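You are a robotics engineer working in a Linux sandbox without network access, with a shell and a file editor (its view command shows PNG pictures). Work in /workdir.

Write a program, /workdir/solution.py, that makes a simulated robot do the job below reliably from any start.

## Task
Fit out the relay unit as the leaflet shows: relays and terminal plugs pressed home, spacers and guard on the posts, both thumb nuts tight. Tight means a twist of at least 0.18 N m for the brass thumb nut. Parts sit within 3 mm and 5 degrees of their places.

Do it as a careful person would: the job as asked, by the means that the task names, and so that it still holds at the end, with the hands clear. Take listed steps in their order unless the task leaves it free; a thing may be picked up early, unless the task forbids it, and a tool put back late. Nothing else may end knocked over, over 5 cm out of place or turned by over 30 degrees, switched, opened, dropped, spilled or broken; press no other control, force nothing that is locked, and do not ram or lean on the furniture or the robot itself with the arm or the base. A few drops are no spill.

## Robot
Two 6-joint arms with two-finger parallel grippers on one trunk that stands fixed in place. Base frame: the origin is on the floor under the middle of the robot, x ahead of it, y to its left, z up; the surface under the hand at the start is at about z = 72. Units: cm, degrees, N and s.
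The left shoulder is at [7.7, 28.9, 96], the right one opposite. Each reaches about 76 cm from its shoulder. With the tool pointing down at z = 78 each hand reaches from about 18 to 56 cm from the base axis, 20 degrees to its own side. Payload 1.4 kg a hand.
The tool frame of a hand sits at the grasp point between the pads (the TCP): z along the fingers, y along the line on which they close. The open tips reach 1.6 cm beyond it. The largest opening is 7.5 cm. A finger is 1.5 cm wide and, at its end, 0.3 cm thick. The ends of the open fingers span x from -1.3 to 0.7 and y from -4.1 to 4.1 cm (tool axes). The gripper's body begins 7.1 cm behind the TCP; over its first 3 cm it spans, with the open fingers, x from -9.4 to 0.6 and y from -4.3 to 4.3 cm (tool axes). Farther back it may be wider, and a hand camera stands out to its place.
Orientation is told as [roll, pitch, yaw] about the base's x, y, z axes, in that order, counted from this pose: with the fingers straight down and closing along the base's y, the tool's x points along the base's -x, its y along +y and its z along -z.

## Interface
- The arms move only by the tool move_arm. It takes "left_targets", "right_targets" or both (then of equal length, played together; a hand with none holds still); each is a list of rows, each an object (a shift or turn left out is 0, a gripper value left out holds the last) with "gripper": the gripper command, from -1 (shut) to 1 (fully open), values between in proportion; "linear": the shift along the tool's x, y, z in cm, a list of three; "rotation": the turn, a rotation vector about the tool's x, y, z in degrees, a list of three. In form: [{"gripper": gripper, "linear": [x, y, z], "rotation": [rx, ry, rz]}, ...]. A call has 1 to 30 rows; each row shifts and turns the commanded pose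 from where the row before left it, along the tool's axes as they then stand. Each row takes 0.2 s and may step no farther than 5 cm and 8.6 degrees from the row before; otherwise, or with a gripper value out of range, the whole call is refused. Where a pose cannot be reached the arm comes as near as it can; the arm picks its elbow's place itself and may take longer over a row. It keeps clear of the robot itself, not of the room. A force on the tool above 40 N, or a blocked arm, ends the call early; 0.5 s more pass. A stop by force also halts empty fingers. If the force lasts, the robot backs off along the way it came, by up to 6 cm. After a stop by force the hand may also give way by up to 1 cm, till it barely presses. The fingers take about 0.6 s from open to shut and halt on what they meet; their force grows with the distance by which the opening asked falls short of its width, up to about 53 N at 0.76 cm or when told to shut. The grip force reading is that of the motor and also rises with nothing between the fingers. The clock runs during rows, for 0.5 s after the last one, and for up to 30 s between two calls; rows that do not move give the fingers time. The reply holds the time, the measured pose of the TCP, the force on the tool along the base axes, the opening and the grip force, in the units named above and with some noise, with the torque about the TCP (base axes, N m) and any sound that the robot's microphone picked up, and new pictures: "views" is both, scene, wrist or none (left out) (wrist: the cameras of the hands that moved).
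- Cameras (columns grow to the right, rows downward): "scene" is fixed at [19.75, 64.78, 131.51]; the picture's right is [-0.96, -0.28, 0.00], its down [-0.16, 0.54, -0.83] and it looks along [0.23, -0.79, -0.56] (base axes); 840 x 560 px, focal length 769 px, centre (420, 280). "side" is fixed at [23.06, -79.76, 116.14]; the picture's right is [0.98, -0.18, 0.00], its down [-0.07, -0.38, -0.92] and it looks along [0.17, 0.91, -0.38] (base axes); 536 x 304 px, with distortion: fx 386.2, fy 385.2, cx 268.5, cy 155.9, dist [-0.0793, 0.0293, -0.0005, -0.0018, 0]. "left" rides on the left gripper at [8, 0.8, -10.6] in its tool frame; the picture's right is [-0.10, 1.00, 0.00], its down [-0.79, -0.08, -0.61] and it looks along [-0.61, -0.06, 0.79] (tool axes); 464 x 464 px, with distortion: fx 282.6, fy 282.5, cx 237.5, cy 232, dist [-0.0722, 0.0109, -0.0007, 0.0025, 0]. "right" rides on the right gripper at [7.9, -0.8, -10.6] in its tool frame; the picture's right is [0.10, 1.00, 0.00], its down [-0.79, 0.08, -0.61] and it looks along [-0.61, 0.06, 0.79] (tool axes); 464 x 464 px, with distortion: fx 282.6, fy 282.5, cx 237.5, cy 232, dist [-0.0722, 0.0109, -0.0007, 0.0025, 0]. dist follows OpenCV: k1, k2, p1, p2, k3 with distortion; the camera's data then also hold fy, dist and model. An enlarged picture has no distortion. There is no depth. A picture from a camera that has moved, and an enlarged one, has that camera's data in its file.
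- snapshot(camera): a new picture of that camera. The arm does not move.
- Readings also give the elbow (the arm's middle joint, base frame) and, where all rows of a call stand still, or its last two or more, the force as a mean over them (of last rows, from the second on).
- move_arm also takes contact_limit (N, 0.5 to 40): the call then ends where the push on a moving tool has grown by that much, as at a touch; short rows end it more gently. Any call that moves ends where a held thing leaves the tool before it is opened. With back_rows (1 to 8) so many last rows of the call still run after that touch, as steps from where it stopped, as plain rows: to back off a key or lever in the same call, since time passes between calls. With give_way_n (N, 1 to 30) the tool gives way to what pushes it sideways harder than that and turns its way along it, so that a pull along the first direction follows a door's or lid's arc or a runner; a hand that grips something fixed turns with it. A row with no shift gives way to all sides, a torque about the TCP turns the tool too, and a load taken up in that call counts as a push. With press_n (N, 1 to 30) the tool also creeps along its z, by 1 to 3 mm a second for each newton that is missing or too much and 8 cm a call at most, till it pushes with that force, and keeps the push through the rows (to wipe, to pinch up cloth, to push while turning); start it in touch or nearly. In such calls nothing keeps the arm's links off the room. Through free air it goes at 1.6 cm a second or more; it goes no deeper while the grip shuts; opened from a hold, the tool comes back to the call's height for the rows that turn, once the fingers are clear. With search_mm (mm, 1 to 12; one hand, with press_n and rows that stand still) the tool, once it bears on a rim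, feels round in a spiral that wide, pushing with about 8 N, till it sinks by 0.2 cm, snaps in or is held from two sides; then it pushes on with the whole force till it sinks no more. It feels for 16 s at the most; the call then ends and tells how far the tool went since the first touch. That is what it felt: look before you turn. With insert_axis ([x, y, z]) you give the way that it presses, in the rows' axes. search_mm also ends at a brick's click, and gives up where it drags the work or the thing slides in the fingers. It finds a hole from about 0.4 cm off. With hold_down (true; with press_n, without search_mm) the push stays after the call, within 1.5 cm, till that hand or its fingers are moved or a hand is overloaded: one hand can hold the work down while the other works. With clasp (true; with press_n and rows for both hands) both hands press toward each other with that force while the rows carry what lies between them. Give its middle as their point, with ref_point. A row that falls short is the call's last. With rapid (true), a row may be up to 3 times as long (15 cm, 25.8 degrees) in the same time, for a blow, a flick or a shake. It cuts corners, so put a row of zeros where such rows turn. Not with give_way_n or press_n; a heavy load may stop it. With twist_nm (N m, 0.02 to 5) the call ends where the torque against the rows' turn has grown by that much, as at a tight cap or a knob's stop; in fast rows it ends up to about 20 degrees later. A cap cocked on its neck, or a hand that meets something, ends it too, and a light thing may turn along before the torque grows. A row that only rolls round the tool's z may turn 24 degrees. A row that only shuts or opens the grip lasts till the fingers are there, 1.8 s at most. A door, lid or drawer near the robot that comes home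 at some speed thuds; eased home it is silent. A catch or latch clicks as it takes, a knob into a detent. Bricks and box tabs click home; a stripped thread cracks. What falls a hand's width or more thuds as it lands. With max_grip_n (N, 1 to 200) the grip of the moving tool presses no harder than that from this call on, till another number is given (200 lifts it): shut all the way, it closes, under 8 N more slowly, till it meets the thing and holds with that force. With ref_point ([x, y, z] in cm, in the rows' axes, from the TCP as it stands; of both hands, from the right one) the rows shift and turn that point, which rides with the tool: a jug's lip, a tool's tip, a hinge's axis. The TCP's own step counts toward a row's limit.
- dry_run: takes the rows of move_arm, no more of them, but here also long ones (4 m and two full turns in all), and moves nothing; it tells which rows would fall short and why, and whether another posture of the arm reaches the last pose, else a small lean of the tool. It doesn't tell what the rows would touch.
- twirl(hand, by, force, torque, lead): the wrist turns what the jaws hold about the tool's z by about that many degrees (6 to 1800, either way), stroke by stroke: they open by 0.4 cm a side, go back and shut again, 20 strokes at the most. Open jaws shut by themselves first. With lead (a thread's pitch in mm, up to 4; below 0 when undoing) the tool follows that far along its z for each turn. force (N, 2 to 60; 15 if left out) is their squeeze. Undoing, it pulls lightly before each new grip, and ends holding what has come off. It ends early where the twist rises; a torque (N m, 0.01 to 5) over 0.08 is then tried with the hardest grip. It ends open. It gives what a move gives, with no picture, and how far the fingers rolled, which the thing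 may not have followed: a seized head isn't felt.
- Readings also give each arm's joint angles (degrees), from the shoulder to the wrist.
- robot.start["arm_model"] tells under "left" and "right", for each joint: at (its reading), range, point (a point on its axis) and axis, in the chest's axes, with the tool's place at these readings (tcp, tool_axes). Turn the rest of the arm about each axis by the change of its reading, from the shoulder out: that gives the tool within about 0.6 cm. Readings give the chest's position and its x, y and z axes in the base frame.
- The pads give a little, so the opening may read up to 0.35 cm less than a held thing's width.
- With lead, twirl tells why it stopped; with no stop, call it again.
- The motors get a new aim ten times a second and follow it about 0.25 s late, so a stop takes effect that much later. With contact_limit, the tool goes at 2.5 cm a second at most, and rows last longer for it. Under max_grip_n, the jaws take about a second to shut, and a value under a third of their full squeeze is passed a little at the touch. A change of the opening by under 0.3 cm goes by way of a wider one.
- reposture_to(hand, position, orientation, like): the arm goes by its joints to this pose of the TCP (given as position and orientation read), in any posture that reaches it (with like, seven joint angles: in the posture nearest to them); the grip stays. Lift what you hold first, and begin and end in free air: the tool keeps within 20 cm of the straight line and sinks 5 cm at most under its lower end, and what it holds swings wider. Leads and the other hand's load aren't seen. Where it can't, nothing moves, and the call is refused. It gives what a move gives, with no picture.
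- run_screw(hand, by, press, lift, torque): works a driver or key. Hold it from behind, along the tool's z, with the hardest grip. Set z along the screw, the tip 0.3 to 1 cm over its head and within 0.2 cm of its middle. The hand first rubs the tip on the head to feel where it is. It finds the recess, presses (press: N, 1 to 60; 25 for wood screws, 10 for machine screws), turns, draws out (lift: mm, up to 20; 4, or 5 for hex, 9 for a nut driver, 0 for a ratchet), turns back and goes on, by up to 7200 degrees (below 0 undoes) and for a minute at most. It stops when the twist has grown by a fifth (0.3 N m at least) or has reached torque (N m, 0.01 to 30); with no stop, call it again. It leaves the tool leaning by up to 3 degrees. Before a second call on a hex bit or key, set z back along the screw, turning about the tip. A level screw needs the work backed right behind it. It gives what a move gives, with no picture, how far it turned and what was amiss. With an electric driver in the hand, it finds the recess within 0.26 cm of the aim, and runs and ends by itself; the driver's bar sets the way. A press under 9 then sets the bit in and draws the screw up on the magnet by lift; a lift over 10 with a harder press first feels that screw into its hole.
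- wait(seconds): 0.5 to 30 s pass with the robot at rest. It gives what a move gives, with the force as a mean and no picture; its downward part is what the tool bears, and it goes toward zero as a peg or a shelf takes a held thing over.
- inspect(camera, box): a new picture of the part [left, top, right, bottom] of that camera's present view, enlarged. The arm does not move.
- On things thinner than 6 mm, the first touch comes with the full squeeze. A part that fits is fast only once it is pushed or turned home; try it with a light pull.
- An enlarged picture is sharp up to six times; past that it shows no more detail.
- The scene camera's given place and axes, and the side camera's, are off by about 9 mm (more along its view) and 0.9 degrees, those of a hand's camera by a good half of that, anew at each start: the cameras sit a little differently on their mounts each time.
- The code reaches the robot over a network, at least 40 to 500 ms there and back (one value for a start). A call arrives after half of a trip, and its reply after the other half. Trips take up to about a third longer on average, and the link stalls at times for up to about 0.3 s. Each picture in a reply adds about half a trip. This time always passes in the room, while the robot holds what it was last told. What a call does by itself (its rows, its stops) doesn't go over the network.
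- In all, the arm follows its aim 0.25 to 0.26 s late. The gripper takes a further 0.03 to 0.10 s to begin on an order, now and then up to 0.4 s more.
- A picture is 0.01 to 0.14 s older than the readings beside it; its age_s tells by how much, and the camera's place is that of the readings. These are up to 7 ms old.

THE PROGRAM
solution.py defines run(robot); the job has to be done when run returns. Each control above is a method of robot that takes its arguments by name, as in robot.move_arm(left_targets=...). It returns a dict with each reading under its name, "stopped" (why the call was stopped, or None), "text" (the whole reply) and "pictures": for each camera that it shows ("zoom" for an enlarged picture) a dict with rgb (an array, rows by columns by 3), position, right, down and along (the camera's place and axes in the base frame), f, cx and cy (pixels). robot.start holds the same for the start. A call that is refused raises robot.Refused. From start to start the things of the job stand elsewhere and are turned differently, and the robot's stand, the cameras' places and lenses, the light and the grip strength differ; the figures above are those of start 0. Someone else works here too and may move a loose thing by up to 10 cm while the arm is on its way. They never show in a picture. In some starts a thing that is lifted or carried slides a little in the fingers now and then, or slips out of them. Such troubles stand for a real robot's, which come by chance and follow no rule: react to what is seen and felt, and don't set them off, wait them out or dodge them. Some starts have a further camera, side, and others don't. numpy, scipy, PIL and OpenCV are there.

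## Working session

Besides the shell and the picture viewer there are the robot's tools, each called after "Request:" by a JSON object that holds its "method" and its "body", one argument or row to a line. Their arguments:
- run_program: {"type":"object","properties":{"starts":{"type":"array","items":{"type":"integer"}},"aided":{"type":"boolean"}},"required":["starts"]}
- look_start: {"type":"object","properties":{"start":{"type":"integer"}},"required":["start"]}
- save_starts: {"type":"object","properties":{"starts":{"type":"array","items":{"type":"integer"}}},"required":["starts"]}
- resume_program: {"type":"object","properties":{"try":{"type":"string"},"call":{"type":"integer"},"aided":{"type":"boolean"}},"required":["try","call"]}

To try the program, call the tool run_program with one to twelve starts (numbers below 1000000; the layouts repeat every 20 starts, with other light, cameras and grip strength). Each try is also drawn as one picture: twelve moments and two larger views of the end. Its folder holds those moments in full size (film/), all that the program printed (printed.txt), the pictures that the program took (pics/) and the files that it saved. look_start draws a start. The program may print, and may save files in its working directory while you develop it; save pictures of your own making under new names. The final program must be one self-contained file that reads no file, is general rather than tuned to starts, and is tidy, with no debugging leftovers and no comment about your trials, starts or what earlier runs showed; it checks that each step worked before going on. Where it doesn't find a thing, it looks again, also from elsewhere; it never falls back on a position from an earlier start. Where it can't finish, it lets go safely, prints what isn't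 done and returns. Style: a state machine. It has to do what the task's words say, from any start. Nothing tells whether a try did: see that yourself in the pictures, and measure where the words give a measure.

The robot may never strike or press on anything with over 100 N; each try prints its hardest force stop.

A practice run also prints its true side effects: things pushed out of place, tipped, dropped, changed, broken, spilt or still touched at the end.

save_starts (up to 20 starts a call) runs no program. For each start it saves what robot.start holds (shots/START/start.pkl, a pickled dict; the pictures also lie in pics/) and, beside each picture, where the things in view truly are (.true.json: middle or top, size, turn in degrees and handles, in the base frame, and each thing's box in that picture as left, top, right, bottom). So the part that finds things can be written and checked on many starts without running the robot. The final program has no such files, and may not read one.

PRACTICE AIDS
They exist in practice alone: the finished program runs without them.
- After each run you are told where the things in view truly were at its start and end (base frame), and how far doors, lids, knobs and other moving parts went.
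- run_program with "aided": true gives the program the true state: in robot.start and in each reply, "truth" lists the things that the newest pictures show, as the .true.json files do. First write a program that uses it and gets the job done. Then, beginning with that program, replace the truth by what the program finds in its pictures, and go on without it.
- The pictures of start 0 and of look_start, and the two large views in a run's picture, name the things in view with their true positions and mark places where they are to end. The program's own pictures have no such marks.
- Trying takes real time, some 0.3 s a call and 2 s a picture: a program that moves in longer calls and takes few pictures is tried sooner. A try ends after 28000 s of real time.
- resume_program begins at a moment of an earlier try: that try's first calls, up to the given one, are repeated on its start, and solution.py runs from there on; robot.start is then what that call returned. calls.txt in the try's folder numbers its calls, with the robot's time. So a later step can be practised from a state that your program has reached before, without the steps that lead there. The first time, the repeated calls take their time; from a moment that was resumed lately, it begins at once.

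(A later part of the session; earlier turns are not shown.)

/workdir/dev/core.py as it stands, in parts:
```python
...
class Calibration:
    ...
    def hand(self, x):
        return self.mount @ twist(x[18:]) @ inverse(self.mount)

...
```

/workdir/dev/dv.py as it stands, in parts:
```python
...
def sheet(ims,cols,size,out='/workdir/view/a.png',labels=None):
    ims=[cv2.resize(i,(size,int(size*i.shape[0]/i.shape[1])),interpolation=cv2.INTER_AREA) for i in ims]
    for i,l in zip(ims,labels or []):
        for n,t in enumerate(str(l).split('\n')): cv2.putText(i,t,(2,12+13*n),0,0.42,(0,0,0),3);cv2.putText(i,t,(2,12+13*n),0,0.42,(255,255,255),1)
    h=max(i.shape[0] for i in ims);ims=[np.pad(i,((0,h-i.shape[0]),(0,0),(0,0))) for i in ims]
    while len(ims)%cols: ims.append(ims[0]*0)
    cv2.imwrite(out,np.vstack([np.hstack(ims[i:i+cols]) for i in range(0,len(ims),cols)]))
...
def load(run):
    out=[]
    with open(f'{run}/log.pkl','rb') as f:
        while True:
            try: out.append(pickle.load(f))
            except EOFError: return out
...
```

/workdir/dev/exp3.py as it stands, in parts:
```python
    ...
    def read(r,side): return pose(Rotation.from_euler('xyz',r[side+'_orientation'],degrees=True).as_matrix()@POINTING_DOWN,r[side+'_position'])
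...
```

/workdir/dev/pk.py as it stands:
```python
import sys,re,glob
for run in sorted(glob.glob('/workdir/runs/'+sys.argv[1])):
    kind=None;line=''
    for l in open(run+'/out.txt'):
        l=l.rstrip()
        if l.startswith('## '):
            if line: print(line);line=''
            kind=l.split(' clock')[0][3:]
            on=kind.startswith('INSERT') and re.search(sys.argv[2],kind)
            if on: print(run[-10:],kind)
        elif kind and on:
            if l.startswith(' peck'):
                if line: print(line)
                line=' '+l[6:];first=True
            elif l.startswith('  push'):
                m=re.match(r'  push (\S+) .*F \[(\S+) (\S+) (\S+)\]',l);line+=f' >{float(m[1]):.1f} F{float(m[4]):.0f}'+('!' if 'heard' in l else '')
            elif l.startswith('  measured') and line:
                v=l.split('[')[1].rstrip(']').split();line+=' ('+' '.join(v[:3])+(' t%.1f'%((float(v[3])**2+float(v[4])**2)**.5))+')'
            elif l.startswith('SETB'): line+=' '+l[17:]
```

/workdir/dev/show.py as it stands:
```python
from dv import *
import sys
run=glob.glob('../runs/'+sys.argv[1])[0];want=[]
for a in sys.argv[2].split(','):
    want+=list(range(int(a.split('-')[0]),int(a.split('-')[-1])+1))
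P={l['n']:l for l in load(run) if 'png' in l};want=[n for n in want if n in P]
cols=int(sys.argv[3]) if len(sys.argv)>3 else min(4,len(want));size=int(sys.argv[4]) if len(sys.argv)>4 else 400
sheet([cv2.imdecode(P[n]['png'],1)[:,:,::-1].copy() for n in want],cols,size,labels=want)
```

```bash
cd /workdir/dev; python3 - <<'P'
from dv import *
P={l['n']:l for l in load('../runs/021_start135') if 'png' in l}
import re
ims=[]
sec=open('../runs/021_start135/out.txt').read()
i=sec.index('## INSERT spacer');ns=[int(x) for x in re.findall(r'in hand.* pic (\d+)',sec[i:])][:5];print(ns)
for n in ns[2:5]: ims.append(cv2.imdecode(P[n]['png'],1)[:,:,::-1].copy())
sheet(ims,3,460,labels=ns[2:5])
P
```

```text
[143, 145, 147, 149, 151]
```

View /workdir/view/a.png

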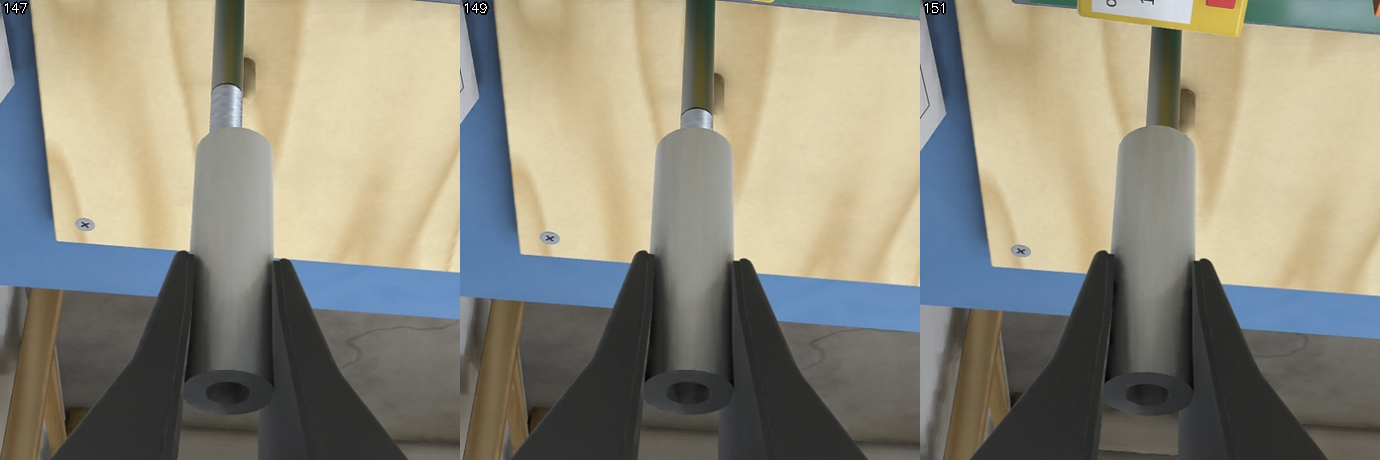

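```bash
cd /workdir/dev; python3 pk.py '021_start131' 'relay' | cut -c1-200; python3 pk.py '021_start135' 'relay' | cut -c1-200; grep -v "option\|checkpoint" ../runs/021_start123/out.txt | grep -B6 -A7 "did not close" | cut -c1-170;  grep -v "option\|checkpoint" ../runs/021_start135/out.txt | grep -B6 -A3 "relay is not seen\|Refused" | cut -c1-190; python3 show.py 021_start124 286,287 2 400
```

```text
1_start131 INSERT relay
 [0.00 0.00] (0.04 0.19 0.97 t0.4) >-0.1 F2 (0.01 0.10 0.71 t1.0) >3.0 F6 >5.5 F8 (0.01 0.11 0.51 t1.0) >8.0 F8 >11.0 F11 >14.0 F14!
1_start131 INSERT relay
 [0.00 0.00] (-0.02 0.04 1.07 t0.2) >-0.1 F4 (0.01 0.09 0.68 t1.2) >3.0 F6 >5.5 F7 (0.00 0.11 0.59 t1.2) >8.0 F9 >11.0 F11!
1_start131 INSERT relay
 [0.00 0.00] (-0.04 0.09 1.06 t0.2) >-0.1 F4 (-0.00 -0.04 0.77 t1.3) >3.0 F7 >5.5 F9 (0.00 -0.05 0.62 t1.4)
 [0.00 0.06] (-0.00 -0.07 0.69 t0.5) >-0.1 F0 (-0.00 -0.05 0.85 t0.4) >3.0 F2 >5.5 F4 (-0.01 -0.05 0.78 t0.8)
 [0.00 0.09] (-0.06 0.38 1.23 t0.2) >-0.1 F4 (0.26 0.06 0.90 t0.5) >3.0 F7 >5.5 F10 (0.30 -0.05 0.90 t0.7)
 [-0.03 0.09] (-0.12 0.24 0.92 t0.3) >-0.1 F4 (-0.00 -0.03 0.79 t1.8) >3.0 F6 >5.5 F7 (-0.01 -0.05 0.61 t1.8)
 [-0.03 0.12] (-0.12 0.14 1.28 t0.5) >-0.1 F3 (0.00 -0.06 0.79 t0.3) >3.0 F4 >5.5 F8 (0.00 -0.06 0.70 t0.3)
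 [-0.03 0.15] (-0.12 0.17 1.00 t0.1) >-0.1 F4 (0.13 0.07 0.90 t0.5) >3.0 F8 >5.5 F10 (0.15 0.04 0.90 t0.4)
 [-0.09 0.12] (-0.04 0.18 1.02 t0.6) >-0.1 F7 (-0.01 -0.04 0.81 t1.8) >3.0 F6 >5.5 F9 (-0.01 -0.04 0.63 t2.1)
 [-0.09 0.15] (-0.03 0.17 0.94 t0.2) >-0.1 F3 (-0.01 -0.05 0.82 t1.0) >3.0 F6 >5.5 F7 (-0.00 -0.06 0.68 t1.0)
 [-0.09 0.15] (-0.11 0.47 0.94 t0.4) >-0.1 F3 (0.08 0.11 0.90 t0.3) >3.0 F6 >5.5 F9 (0.09 0.09 0.89 t0.4)
 [-0.15 0.12] (-0.13 0.17 1.11 t1.3) >-0.1 F4 (-0.02 0.15 0.90 t0.3) >3.0 F8 >5.5 F11 (-0.01 0.12 0.90 t0.2) the relay did not go onto its seat')
1_start131 INSERT relay
 [0.00 0.00] (-0.00 -0.00 1.23 t0.2) >-0.1 F3 (0.02 -0.03 0.62 t0.4) >3.0 F5 >5.5 F8 (0.02 0.00 0.47 t0.6) >8.0 F9 >11.0 F12!
1_start135 INSERT relay
 [0.00 0.00] (-0.10 0.08 1.12 t0.3) >-0.1 F5 (0.00 -0.06 0.65 t0.2) >3.0 F8 >5.5 F8 (-0.00 -0.06 0.52 t0.2) >8.0 F10 >11.0 F10!
1_start135 INSERT relay
 [0.00 0.00] (-0.04 -0.04 1.03 t0.0) >-0.1 F5 (0.01 -0.08 0.67 t0.2) >3.0 F7 >5.5 F9 (0.00 -0.06 0.44 t0.1) >8.0 F10 >11.0 F12!
1_start135 INSERT relay
 [0.00 0.00] (0.14 -0.21 1.15 t0.2) >-0.1 F5 (-0.04 0.01 0.64 t0.3) >3.0 F6 >5.5 F10 (-0.03 0.02 0.47 t0.3) >8.0 F9 >11.0 F11!
examine spacer [171, 172, 173] [14.15 13.61 2.91 172.81 -18.16 -31.14] sup 0.48 match 0.76 lead 1.06
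## PICK spacer clock 842
  plan left width 1.4 total 34.3 tool [-38.17 -36.78 -43.12] at [13.28 13.56 0.62]
  pick fit [-0.29 0.16 0.07 1.94 1.64 2.25] sup 0.49 match 0.93 pic 174
  at grasp [-0.07 -0.00 -0.05 0.03 -0.03 0.27]
  closed 0.72 1.4239999999999997
SETBACK Setback('the fingers did not close on the spacer')
## RECOVER spacer clock 863
## CHOOSE spacer clock 868
## EXAMINE spacer clock 868
examine spacer [175, 176] [17.27 13.23 3.18 157.08 -46.20 -43.90] sup 0.32 match 0.94 lead 1.12
examine spacer [175, 176, 177] [14.61 13.17 3.61 174.75 -11.74 -31.01] sup 0.39 match 0.87 lead 0.06
## SURVEY spacer clock 877
  find unit (array([0.09, -0.03, 0.01, -0.04, 0.13, -0.15]), np.float64(0.8586229735279068))
  plan right width 2.7 total 11.0 tool [26.32 -45.16 56.44] at [-13.51 4.07 -0.01]
  pick fit [-0.13 0.20 0.30 -0.33 0.12 0.11] sup 0.88 match 0.74 pic 53
  at grasp [0.13 0.05 -0.07 -0.29 0.32 -0.12]
  closed 2.6 2.7
## ROUTE relay clock 247
  in hand [-0.39 -0.01 0.22 0.23 -3.63 -0.16] sup 0.78 match -0.28 kept 0.23 | wide [-0.63 -0.00 0.46 0.08 0.40 -0.12] sup 0.90 match -0.23 pic 54
SETBACK Setback('the relay is not seen as it should sit in the fingers')
## RECOVER relay clock 252
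## CHOOSE relay clock 269
## EXAMINE relay clock 269
--
  gripped 2.44
  stroke False angle 39 (array([0.38, 0.06, 0.43]), np.float64(38.50372648598369)) F [-0.50 0.30 1.70] M [-0.16 -0.05 -0.02] w 2.3  stopped in row 3 (right hand): the torque grew by the amou
  unit [-0.02 0.01 0.01] [0.07 0.17 -1.52] sup 0.87 match 0.53 seen 745 pic 484
  seated [-0.06 -0.06 0.48 0.01 -0.01 -2.11] sup 0.97 match 0.80 pic 485
  check 0 height 0.48 miss [-0.02 -0.06 0.10] trim [-0.21 0.31 0.13]
  gripped 2.44
SETBACK Refused('row 1 steps farther than a row can; nothing moved')
## RECOVER nut clock 1692
## CHOOSE nut clock 1698
## SCREW nut clock 1698
```

View /workdir/view/a.png

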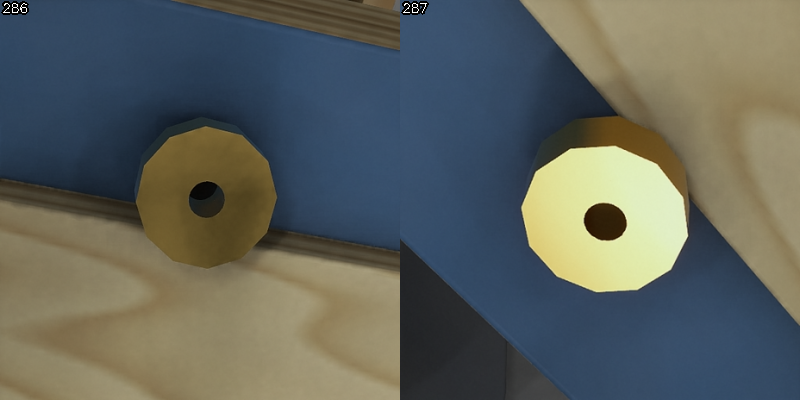

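```bash
cd /workdir; wc -l src/*; cat src/e_arm.py
```

```text
    99 src/a_geometry.py
   267 src/b_models.py
   288 src/c_vision.py
   160 src/d_kin.py
   143 src/e_arm.py
    91 src/f_space.py
    97 src/g0_kinds.py
   187 src/g1_bench.py
   193 src/g2_finder.py
   105 src/h_plan.py
   426 src/i_hands.py
   222 src/j_job.py
  2278 total


# ---------------------------------------------------------------------- arms

class Setback(Exception):
    """A step did not work out; the job goes on from a fresh look at the part, or from a survey of the table."""

    def __init__(self, what, survey=False):
        super().__init__(what)
        self.survey = survey


class Arm:
    """One arm with its gripper and camera. Poses are true poses in the work frame."""

    FRICTION = np.array([0.12, 0.3, 0.08, 0.08, 0.15, 0.12])
    SOFTNESS = np.array([0.716, 0.716, 0.716, 5.73, 5.73, 5.73])
    OPEN = 7.5

    def __init__(self, robot, side):
        self.robot, self.side, self.sign = robot, side, 1 if side == 'left' else -1
        self.kinematics = Kinematics(robot.start, side)
        self.note(robot.start)
        self.goal, self.lead = self.q, np.zeros(6)
        picture = robot.start['pictures'][side]
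        axes = Rotation.from_matrix(np.array([picture['right'], picture['down'], picture['along']]).T)
        mount = inverse(self.kinematics.tool(self.q)) @ pose(axes.as_matrix(), picture['position'])
        self.calibration = Calibration(self.kinematics, mount)
        self.lens = View(picture, np.eye(4), None)
        self.grey = np.median(log_colour(picture['rgb'][400:460, 150:310]), axis=(0, 1))

    def note(self, reply):
        self.reply = reply
        R = Rotation.from_euler('xyz', reply[self.side + '_orientation'], degrees=True).as_matrix()
        self.q = self.kinematics.joints(pose(R @ POINTING_DOWN, reply[self.side + '_position']))
        self.width, self.force, self.torque = (reply[self.side + name] for name in ('_gripper_width', '_ft_force', '_torque'))

    @property
    def tool(self):
        return self.calibration.tool(self.q)

    def outward(self, points):
        """The level way from the shoulder to these points."""
        return (self.calibration.in_base(points) - self.kinematics.base)[..., :2]

    def bearing(self, point):
        x, y = self.outward(point)
        return np.arctan2(y, x) / RAD

    def reach(self, T):
        """Degrees to spare on the joint that is nearest to its limit at these poses."""
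        return self.kinematics.room(self.calibration.joints(T) - (0, 0, 12, 0, 0, 0))

    def send(self, rows, **options):
        self.heard = ''
        for first in range(0, len(rows), 30):
            self.note(self.robot.move_arm(**{self.side + '_targets': rows[first:first + 30]}, **options))
            self.heard += ' '.join(line for line in self.reply['text'].splitlines() if line.startswith('heard'))
            if self.reply['stopped'] or 'out of reach' in self.reply['text']:
                self.goal, self.lead = self.q, np.zeros(6)
                return False
        return True

    def follow(self, path, opening=None, trust=0.5, **options):
        """Goes through joint readings, a row each, aiming ahead of every joint by its friction.

        That share of the miss which is trusted to last is made up for in the next move.
        """
        aim, rows = self.kinematics.tool(self.goal + self.lead), []
        for q in path:
            step, self.goal = q - self.goal, q
            self.lead = self.lead + np.minimum(1, abs(step) / 0.15) * (np.sign(step) * self.FRICTION - self.lead)
            move = untwist(inverse(aim) @ self.kinematics.tool(q + self.lead))
            aim = aim @ twist(move)
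            rows.append({'linear': move[:3].tolist(), 'rotation': move[3:].tolist()})
        if opening is not None:
            rows[0]['gripper'] = self.grip_command(opening)
        arrived = self.send(rows, **options)
        self.goal = self.goal + trust * (self.q - self.goal)
        return arrived

    def joint_way(self, start, end, pace=2.6):
        """Joint readings, a row apart, straight through joint space."""
        poses = self.kinematics.tool(np.linspace(start, end, 21))
        distance, angle = gap(poses[:-1], poses[1:])
        count = int(20 * max(distance.max() / pace, angle.max() / 7)) + 1
        return np.linspace(start, end, count + 1)[1:]

    def move(self, T, pace=1.0, **options):
        """Goes straight to a pose, easing into it."""
        start = self.calibration.tool(self.goal)
        distance, angle = gap(start, T)
        count = int(max(distance / pace, angle / 5)) + 3
        share = np.interp(np.arange(1, count + 1), (0, count - 2, count - 1, count), (0, count - 2, count - 1.45, count - 1.25))
        path = start @ twist(np.outer(share / share[-1], untwist(inverse(start) @ T)))
        return self.follow(self.calibration.joints(path), **options)

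    def press(self, T, point, force):
        """Aims each joint so far beyond a pose that the tool, held there, pushes straight down at one of its points."""
        q, kinematics = self.calibration.joints(T), self.kinematics
        aim = np.clip(q + self.SOFTNESS * kinematics.torques(q, point, -force * EZ), kinematics.low + 0.7, kinematics.high - 0.7)
        return self.follow(self.joint_way(self.goal, aim, 0.4), trust=0)

    def relax(self):
        """Takes the aim back to where the hand is, so that it presses on nothing."""
        self.follow(self.joint_way(self.goal, self.q, 0.7), trust=0)

    def grip_command(self, opening):
        return float(np.clip(2 * opening / self.OPEN - 1, -1, 1))

    def grip(self, opening, **options):
        self.send([{'gripper': self.grip_command(opening)}], **options)

    def look(self, point=None, radius=None):
        """A picture of the camera's whole view, or of the ball with this radius round a point."""
        camera, size = self.calibration.camera(self.q), self.lens.size
        box = [0, 0, *size]
        if point is not None:
            X = apply(inverse(camera), point)
            half = int(np.clip(self.lens.f * radius * norm(X) / max(X[2], 1) ** 2, size.min() / 12, size.min() / 2))
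            u = self.lens.project(X) - self.lens.c
            u = self.lens.c + u / (1 + 0.065 * (u @ u) / self.lens.f ** 2)
            u = np.clip(u, half, size - half).astype(int)
            box = [*(u - half), *(u + half)]
        picture = self.robot.inspect(camera=self.side, box=[int(edge) for edge in box])['pictures']['zoom']
        view = View(picture, camera, self.grey)
        view.obstruct(finger_shape(self.width), self.tool)
        return view

    def find_mount(self, views):
        """Measures the camera's place on the hand from the outline of the open fingers."""
        mean = np.minimum([view.rgb for view in views], 2 * np.exp(self.grey)).mean(0).astype(np.uint8)
        view = View({'rgb': mean, 'f': views[0].f, 'cx': views[0].c[0] + 0.5, 'cy': views[0].c[1] + 0.5},
                    self.calibration.mount, self.grey)
        fingers = finger_shape(self.width)
        fingers.solids = []
        twists = spread(np.eye(4), view.T[:3, 3], view.T[:3, :3], (0.4, 0.4, 0.8), [0.5] * 3)
        starts = twist(np.random.default_rng(0).normal(size=(24, 6)) @ twists.T)
        fit = max((Fit(fingers, [view], start, np.eye(4), twists, (20, 12, 7, 4, 3)) for start in starts),
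                  key=lambda fit: fit.support)
        if fit.support > 0.7:
            self.calibration.fix_mount(inverse(fit.T) @ view.T)
        return fit.support > 0.7
```

```bash
cd /workdir; cat src/i_hands.py
```

```text
# ------------------------------------------------------------ handling parts

class Handling:
    """One arm at work on one part. The drift is what the calibration is seen to be off by at the unit."""

    def __init__(self, bench, arm, part):
        self.bench, self.arm, self.part, self.kind = bench, arm, part, part.kind
        self.space = bench.space(part)
        self.drift = np.eye(4)

    def above(self, tool, opening, least, load=None):
        """A pose over a tool pose at which the hand and its load are well clear of everything."""
        poses = pose(p=np.outer(least + np.arange(0, 8, 0.5), EZ)) @ tool
        merit = np.minimum(self.space.clearance(self.arm, poses, opening), 1.2) + np.minimum(self.arm.reach(poses) - 2, 0)
        if load is not None:
            merit += np.minimum(self.space.distance(apply(poses, load)).min(-1), 2.0)
        return poses[merit.argmax()]

    def see_unit(self, T):
        """Measures the drift, with the part at about T. Returns an enlarged picture of the part, placed by the unit."""
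        arm, bench, shape = self.arm, self.bench, self.kind.shape
        centre = apply(inverse(self.drift) @ T, shape.centre)
        views = [arm.look(), arm.look(centre - 0.6 * EZ, shape.radius + 1.2)]
        cover = views[1].cover.copy()
        for view in views:
            view.T = self.drift @ view.T
            bench.obstruct(view, self.part, unit_too=False).obstruct(shape, T)
            view.T = inverse(self.drift) @ view.T
        doubt = inverse_twists(bench.place) @ arm.calibration.doubt(arm.q)
        twists = np.linalg.cholesky(2 * doubt @ doubt.T + np.diag([0.15, 0.15, 0.05, 0.05, 0.05, 0.3]) ** 2)
        fit = refit(bench.unit, views, bench.place, twists, 0)
        if fit.support < 0.65:
            slid = refit(bench.unit, views, bench.place, np.diag([0.7, 0.7, 0.2, 0.4, 0.4, 4]), 8, 100)
            fit = slid if slid.support > fit.support + 0.05 else fit
        if fit.support > 0.6 and (np.array(gap(fit.T, bench.place)) > (0.9, 1.5)).any():
            bench.move_unit(fit.T)
            self.space = bench.space(self.part)
        say('  unit', apply(bench.place @ inverse(fit.T), centre) - centre, rotation_vector(fit.T), 'sup %.2f match %.2f seen %d' % (fit.support, fit.match, fit.seen), 'pic', views[0].n)
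        if fit.support < 0.45:
            raise Setback('the unit is not seen where it stood', survey=True)
        self.drift = bench.place @ inverse(fit.T)
        views[1].T, views[1].cover = self.drift @ views[1].T, cover
        return bench.obstruct(views[1], self.part)

    def see_seated(self, seat, rise=0.0):
        """How high the part, let go, is seen over its seat; None where it is not seen there."""
        T = self.bench.place @ seat @ shift(z=rise)
        view = self.see_unit(T)
        seat = self.bench.place @ seat
        fit = refit(self.kind.shape, [view], seat @ shift(z=rise), np.diag([0.06, 0.06, 0.3, 0.7, 0.7, 1]), 0)
        say('  seated', untwist(inverse(seat) @ fit.T), 'sup %.2f match %.2f' % (fit.support, fit.match), 'pic', view.n)
        return self.height_of(inverse(seat) @ fit.T) if fit.support > 0.5 and fit.match > 0.3 else None

    def height_of(self, offset):
        """How high a part with this offset from its seat stands; of a tilted one, the higher end counts."""
        return max(offset[2, 3], (apply(offset, self.kind.hull) - self.kind.hull)[:, 2].max() - 0.1)

    def way_up(self, tool):
        """The steepest direction in which the open fingers pass along a part between them."""
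        return unit(EZ - tool[:3, 1] * tool[2, 1])

    def withdraw(self):
        arm = self.arm
        arm.move(pose(p=1.5 * self.way_up(arm.tool)) @ arm.tool, 0.5)
        arm.move(self.above(arm.tool, arm.width, 1.0))


class Hold(Handling):
    """A part in the fingers, from the grasp to the release. The grasp is the tool's pose in the part's frame."""

    SQUEEZE = 30
    PECKS = 10

    def __init__(self, bench, arm, part, grasp, width):
        super().__init__(bench, arm, part)
        self.grasp = self.expected = grasp
        self.width, self.shut, self.engaged = width, False, False

    @property
    def pose(self):
        """Where the held part is."""
        return self.drift @ self.arm.tool @ inverse(self.grasp)

    @property
    def load(self):
        return apply(inverse(self.grasp), np.r_[self.kind.hull, self.kind.shape.spot[:150]])

    @property
    def holding(self):
        return self.shut and self.arm.width > 0.6

    def tool_for(self, T):
        return inverse(self.drift) @ T @ self.grasp

    def go(self, T, pace, **options):
        """Takes the part straight to a pose."""
        if not self.arm.move(self.tool_for(T), pace, **options):
            raise Setback('the hand was stopped with the ' + self.kind.name)
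        if self.shut and not self.holding:
            raise Setback('the %s slipped out' % self.kind.name)

    def lower(self, T, heights, up=EZ):
        """Comes down over T by stages, each of which makes up for the last one's miss."""
        for height in heights:
            goal = pose(p=height * up) @ T
            self.go(goal, 0.25 if gap(goal, self.pose)[0] < 1.6 else 0.7)

    # -- taking and leaving

    def take(self, spare):
        """Has a last look at the part from over it, and closes the fingers on it from that much wider."""
        arm, part, bench, shape = self.arm, self.part, self.bench, self.kind.shape
        bench.use(arm)
        bench.travel(arm, self.above(part.T @ self.grasp, arm.OPEN, Planner.LIFT), arm.OPEN)
        view = bench.obstruct(arm.look(part.centre, shape.radius + 1), part)
        fit = refit(shape, [view], part.T, spread(part.T, part.centre, np.eye(3), (0.25, 0.25, 0.15), (1.5, 1.5, 4)))
        say('  pick fit', untwist(inverse(part.T) @ fit.T), 'sup %.2f match %.2f' % (fit.support, fit.match), 'pic', view.n)
        if self.plausible(fit, 0.4, 0.3):
            part.T = fit.T
        elif self.space.distance(np.linspace(part.centre, view.T[:3, 3], 30)[4:]).min() > 0.8:
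            raise Setback('the %s is not seen where it was' % self.kind.name)
        goal = self.tool_for(part.T)
        up = self.way_up(goal)
        arm.grip(self.width + spare)
        self.lower(part.T, (((part.corners - apply(goal, 1.6 * EZ)) @ up).max() + 0.5, 0.35, 0), up)
        say('  at grasp', untwist(inverse(goal) @ arm.tool))
        if gap(goal, arm.tool)[0] > 0.4:
            raise Setback('the fingers did not get round the ' + self.kind.name)
        arm.grip(0, max_grip_n=self.SQUEEZE)
        say('  closed', arm.width, self.width)
        if not -0.45 < arm.width - self.width < 0.25:
            raise Setback('the fingers did not close on the ' + self.kind.name)
        self.shut = True
        self.grasp = self.expected = self.squared(inverse(arm.tool) @ part.T)

    def lift(self):
        self.arm.relax()
        self.go(self.drift @ self.above(self.arm.tool, self.width, 2.0, self.load) @ inverse(self.grasp), 0.7)

    def look_in_hand(self):
        arm, shape = self.arm, self.kind.shape
        view = arm.look(apply(arm.tool @ inverse(self.grasp), shape.centre), shape.radius + 1)
        self.see_part(self.bench.obstruct(view, self.part))

    @staticmethod
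    def plausible(fit, support, match):
        """Edges that fit well count even where the colours tell little."""
        return fit.support > support and (fit.match > match or (fit.support > 0.7 and fit.match > -0.1))

    def squared(self, inside):
        """The grasp once the pads have centred and squared a part that lay at this pose in the tool frame."""
        centre = apply(inside, self.kind.shape.centre)
        axes = self.kind.grasps[:, :3, 1] @ inside[:3, :3].T
        square = pose(swing(axes[axes[:, 1].argmax()], EY), centre * (1, 0, 1)) @ pose(p=-centre)
        return inverse(square @ inside)

    def see_part(self, view):
        """Measures the grasp, and notes where the part has slid in the fingers."""
        shape, tool = self.kind.shape, view.T @ inverse(self.arm.calibration.mount)
        T = tool @ inverse(self.expected)
        near, far = (spread(T, apply(tool, PINCH), tool[:3, :3], shifts, turns)
                     for shifts, turns in (((0.1, 0.06, 0.1), (0.7, 1.5, 0.7)), ((0.45, 0.06, 0.45), (0.7, 12, 0.7))))
        fit, slid = refit(shape, [view], T, near), refit(shape, [view], T, far, 9)
        kept = Fit(shape, [view], tool @ inverse(self.grasp), T, near, (3, 2.5))
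        say('  in hand', untwist(inverse(tool) @ fit.T @ self.expected), 'sup %.2f match %.2f kept %.2f' % (fit.support, fit.match, kept.support), '| wide', untwist(inverse(tool) @ slid.T @ self.expected), 'sup %.2f match %.2f' % (slid.support, slid.match), 'pic', view.n)
        fit = kept if kept.support > fit.support else fit
        fit = slid if slid.support > fit.support + 0.08 and slid.match > fit.match - 0.1 else fit
        self.grasp = inverse(fit.T) @ tool
        if fit is slid or fit.support > 0.7:
            self.expected = self.squared(inverse(tool) @ fit.T)
        if not self.plausible(fit, 0.33, 0.2):
            raise Setback('the %s is not seen as it should sit in the fingers' % self.kind.name)

    def carry(self, T):
        """Takes the part to a pose over T, just clear of the work."""
        goal = self.above(self.tool_for(T), self.width, 1.0, self.load)
        self.bench.travel(self.arm, goal, load=self.load, space=self.space)

    def release(self):
        arm = self.arm
        self.part.T = self.pose
        arm.relax()
        arm.grip(arm.width + Planner.GAP)
        self.shut = False
        self.withdraw()

    def put_down(self, T):
        """Sets the part down at T, or lets go as near over it as the hand can get."""
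        self.carry(T)
        heights = np.arange(-0.3, 6, 0.1)
        room = self.space.clearance(self.arm, self.tool_for(pose(p=np.outer(heights + 0.3, EZ)) @ T), self.width)
        lowest = heights[np.minimum(room, 0.03).argmax()]
        self.lower(T, (lowest + 1.0, lowest + 0.55))
        self.go(shift(z=lowest) @ T, 0.15, trust=0)
        self.release()
        self.part.T[2, 3] = T[2, 3]

    # -- fitting

    def measure(self, seat):
        """How far the held part is beside its seat, and how high over it."""
        self.see_part(self.see_unit(self.pose))
        offset = inverse(self.bench.place @ seat) @ self.pose
        say('  measured', untwist(offset))
        return offset[:2, 3], self.height_of(offset)

    def push(self, aim, height, pace):
        """Aims at a height over a pose on the unit; where the part is held back, the soft arm presses on it."""
        self.go(self.bench.place @ aim @ shift(z=height), pace, trust=0)
        say('  push %.2f' % height, untwist(inverse(self.bench.place @ aim) @ self.pose), st(self.arm))

    def press(self, tool, forces):
        """Presses straight down about a tool pose with one force after the other, till the part snaps in."""
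        for force in forces:
            if not self.part.fast:
                if not self.arm.press(tool, inverse(self.grasp)[:3, 3], force):
                    raise Setback('the hand was stopped with the ' + self.kind.name)
                self.part.fast = self.kind.snaps and ('snap' in self.arm.heard or 'click' in self.arm.heard)
                say('  push %.2f' % force, untwist(inverse(shift(z=-1) @ self.drift @ tool @ inverse(self.grasp)) @ shift(z=-1) @ self.pose), st(self.arm))

    def hover(self, seat, aim):
        """Brings the part just over its seat."""
        entry = self.kind.entry
        self.lower(self.bench.place @ aim, (entry + 0.7, entry + 0.45))
        self.measure(seat)
        home = self.bench.place @ seat
        if self.arm.reach(self.tool_for(home)) < 0.5 or self.space.clearance(self.arm, home @ self.grasp, self.width) < -0.12:
            raise Setback('the %s has slid too far in the fingers' % self.kind.name)
        self.lower(self.bench.place @ aim, [entry + 0.25])

    def press_home(self, seat, height):
        """Tells whether the pins give way under a firm touch, and if so presses the part home from that height."""
        home = shift(z=-height) @ self.arm.tool
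        for forces in ((3, 5.5), range(8, 28, 3)):
            self.press(home, forces)
            if self.part.fast:
                self.engaged = True
                break
            beside, height = self.measure(seat)
            self.engaged = height < self.kind.entry - 0.1 and norm(beside) < 0.35
            if not self.engaged:
                break
        return self.engaged

    def slide_down(self, seat, aim):
        """Lowers the part along its post, as far as it goes."""
        self.engaged = True
        self.push(aim, self.kind.stop - 0.3, 0.3)
        rest = self.measure(seat)[1] - self.kind.stop
        if rest > 0.25:
            self.press(shift(z=-min(rest, 0.8)) @ self.arm.tool, (2, 4))

    def insert(self, seat):
        """Touches down where pins and holes most likely meet till they do, and takes the part home."""
        entry = self.kind.entry
        self.carry(self.bench.place @ seat @ shift(z=entry + 0.5))
        self.measure(seat)
        self.lower(self.bench.place @ seat, [entry + 1.0])
        self.measure(seat)
        offsets = np.stack(np.meshgrid(*[np.linspace(-0.45, 0.45, 31)] * 2), -1)
        belief = (1 + (norm(offsets) / 0.24) ** 2) ** -3
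        for _ in range(self.PECKS):
            best = offsets.reshape(-1, 2)[cv2.GaussianBlur(belief, (0, 0), 2.5).argmax()]
            say(' peck', best)
            self.hover(seat, seat @ shift(*best))
            self.push(seat @ shift(*best), entry - 0.8, 0.1)
            beside, height = self.measure(seat)
            if self.kind.snaps:
                if norm(beside) < 0.3 and self.press_home(seat, min(height, entry)):
                    return
            elif height < entry - 0.35 and norm(beside) < 0.4:
                return self.slide_down(seat, seat @ shift(*beside))
            belief *= 1 - 0.85 * np.exp(-0.5 * (norm(offsets - beside) / 0.09) ** 2)
            self.arm.relax()
            self.go(shift(z=1.0) @ self.pose, 0.5)
        raise Setback('the %s did not go onto its seat' % self.kind.name)

    def seated(self, seat):
        """Whether the part, let go, is seen on its seat."""
        height = self.see_seated(seat, self.kind.stop)
        self.part.fast = self.kind.snaps and (self.part.fast if height is None else height < 0.25)
        return height is not None and height < self.kind.stop + 0.25


class Screwing(Handling):
    """Turns a nut down its post stroke by stroke, and tightens it."""

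    OPENING = 3.6
    STROKE = 120
    TORQUE, LASTING_TORQUE = 0.36, 0.3
    PITCH = 0.1

    def __init__(self, bench, part):
        super().__init__(bench, None, part)
        self.height = part.kind.stop
        self.arm, self.grasp, self.first, self.last = self.plan()
        self.angle, self.trim = self.first, np.zeros((2, 3))

    def plan(self):
        """The arm, its grasp, and the first and last angle of a stroke."""
        seat, angles, options = self.bench.place @ self.part.seat, np.arange(-360, 360, 10.0), []
        for arm in self.bench.arms:
            for lean in (0, 5, 10, 15, 20, 25, 30, 35, -10, -20):
                grasp = tool_pose(1.2 * EZ, 0, lean) @ pose(p=-PINCH)
                tools = seat @ turn(EZ, angles) @ grasp
                room = np.minimum(arm.reach(tools), arm.reach(shift(z=3) @ tools))
                room[self.space.clearance(arm, tools, self.OPENING) < 0.03] = 0
                room[self.space.clearance(arm, shift(z=3) @ tools, self.OPENING) < 1.0] = 0
                room[1:][abs(np.diff(arm.calibration.joints(tools), axis=0)).max(1) > 40] = 0
                for steps in range(4, self.STROKE // 10 + 1, 2):
                    least = np.lib.stride_tricks.sliding_window_view(room, steps + 1).min(1)
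                    k = least.argmax()
                    if least[k] > 2:
                        cost = 40 / steps + 8 / least[k] + abs(lean) / 20
                        options.append((cost, arm, grasp, angles[k + steps], angles[k]))
                        say('   option', arm.side, lean, angles[k + steps], angles[k], 'room %.1f cost %.2f' % (least[k], cost)) if steps == 12 else None
        if not options:
            raise Setback('no hand can turn the nut')
        return min(options, key=lambda option: option[0])[1:]

    def tools(self, angles, height):
        """Tool poses round the post, trimmed by what the hand has missed it by at the two ends of a stroke."""
        share = ((self.first - np.asarray(angles)) / (self.first - self.last))[..., None]
        trim = pose(p=self.trim[0] * (1 - share) + self.trim[1] * share)
        return trim @ self.bench.place @ self.part.seat @ shift(z=height) @ turn(EZ, angles) @ self.grasp

    def swing_to(self, angle, height, step=7.0, **options):
        angles = np.linspace(self.angle, angle, int(abs(angle - self.angle) / step) + 2)[1:]
        arrived = self.arm.follow(self.arm.calibration.joints(self.tools(angles, height)), trust=0, **options)
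        self.angle = angle if arrived else angle + (self.nut_pose()[1] - angle + 180) % 360 - 180
        return arrived

    def nut_pose(self):
        """Where the fingers would have the nut, from its seat, and at which angle."""
        offset = inverse(self.bench.place @ self.part.seat) @ self.drift @ self.arm.tool @ inverse(self.grasp)
        return offset[:3, 3], np.arctan2(offset[1, 0], offset[0, 0]) / RAD

    def check(self, end):
        """With the fingers open at one end of the stroke, measures the nut's height and the hand's miss."""
        height = self.see_seated(self.part.seat, self.height)
        if height is not None:
            self.height = 0.3 * self.height + 0.7 * height
        miss = (self.bench.place @ self.part.seat)[:3, :3] @ (self.nut_pose()[0] - self.height * EZ)
        self.trim[end] = np.clip(self.trim[end] - 0.55 * miss, -1, 1)
        say('  check', end, 'height %.2f' % self.height, 'miss', miss, 'trim', self.trim[end])
        return height is not None, norm(miss * (1, 1, 0.7))

    def come_in(self):
        """Brings the open fingers round the nut and tries a stroke without it."""
        arm, bench = self.arm, self.bench
        bench.use(arm)
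        bench.travel(arm, self.above(self.tools(self.first, self.height), self.OPENING, 2.5), self.OPENING + 0.8)
        height = self.see_seated(self.part.seat, self.height)
        if height is None:
            height = self.see_seated(self.part.seat, 0.1)
        if height is None:
            self.part.seat = None
            raise Setback('the nut is not seen on its post')
        self.height, post = height, (bench.place @ self.part.seat)[:3, 3]
        self.trim[:] = apply(inverse(self.drift), post) - post
        for rise in (1.5, 0.5, 0):
            arm.move(self.tools(self.first, self.height + rise), 0.4)
        self.swing_to(self.last, self.height)
        self.check(1)

    def go_back(self):
        self.swing_to(self.first, self.height)
        for tolerance in (0.22, 0.22, 0.26, 0.3, 0.35):
            seen, miss = self.check(0)
            if miss < tolerance:
                return seen
            self.swing_to(self.first, self.height)
        raise Setback('the fingers do not get round the nut')

    def grip(self, force):
        self.arm.grip(0, max_grip_n=force)
        say('  gripped', self.arm.width)
        if not 2.1 < self.arm.width < 2.8:
            raise Setback('the fingers did not close on the nut')

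    def run_down(self):
        """One stroke with a light grip. Tells whether the nut ran freely."""
        self.grip(30)
        press = 0.3 if self.height > self.kind.stop - 0.12 else 0.05
        free = self.swing_to(self.last, self.height - press, 7 if self.height > 0.15 else 4, twist_nm=0.2)
        say('  stroke', free, 'angle %.0f' % self.angle, self.nut_pose(), st(self.arm))
        return free and self.arm.torque[2] < 0.25

    def tighten(self):
        """One stroke in small steps with a hard grip. Tells whether the nut is tight."""
        self.grip(200)
        readings, tight = [0.0] * 8, False
        while self.angle > self.last and not tight:
            if not self.swing_to(max(self.angle - (6 if readings[-1] < 0.2 else 2.5), self.last), self.height, 1.5):
                raise Setback('the hand was stopped at the nut')
            readings.append(self.arm.torque[2])
            tight = np.mean(readings[-3:]) >= self.TORQUE or np.mean(readings[-8:]) >= self.LASTING_TORQUE
        say('  tighten', np.array(readings[8:]), 'angle %.0f' % self.angle, self.nut_pose(), st(self.arm))
        return tight

    def let_go(self):
        self.arm.relax()
        self.angle += (self.nut_pose()[1] - self.angle + 180) % 360 - 180
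        self.arm.grip(self.OPENING)

    def screw(self):
        self.come_in()
        free, unseen = True, 0
        for stroke in range(int(3 * self.kind.stop / self.PITCH * 360 / (self.first - self.last))):
            unseen = 0 if self.go_back() else unseen + 1
            if unseen > 3:
                raise Setback('the nut is not seen on its post')
            if free or self.height > 0.25:
                free, tight = self.run_down(), False
            else:
                tight = self.tighten()
            self.let_go()
            if tight:
                self.withdraw()
                return
            if self.angle < self.last + 10 and stroke % 3 == 0:
                self.swing_to(self.last, self.height)
                self.check(1)
        raise Setback('the nut did not run down')
```

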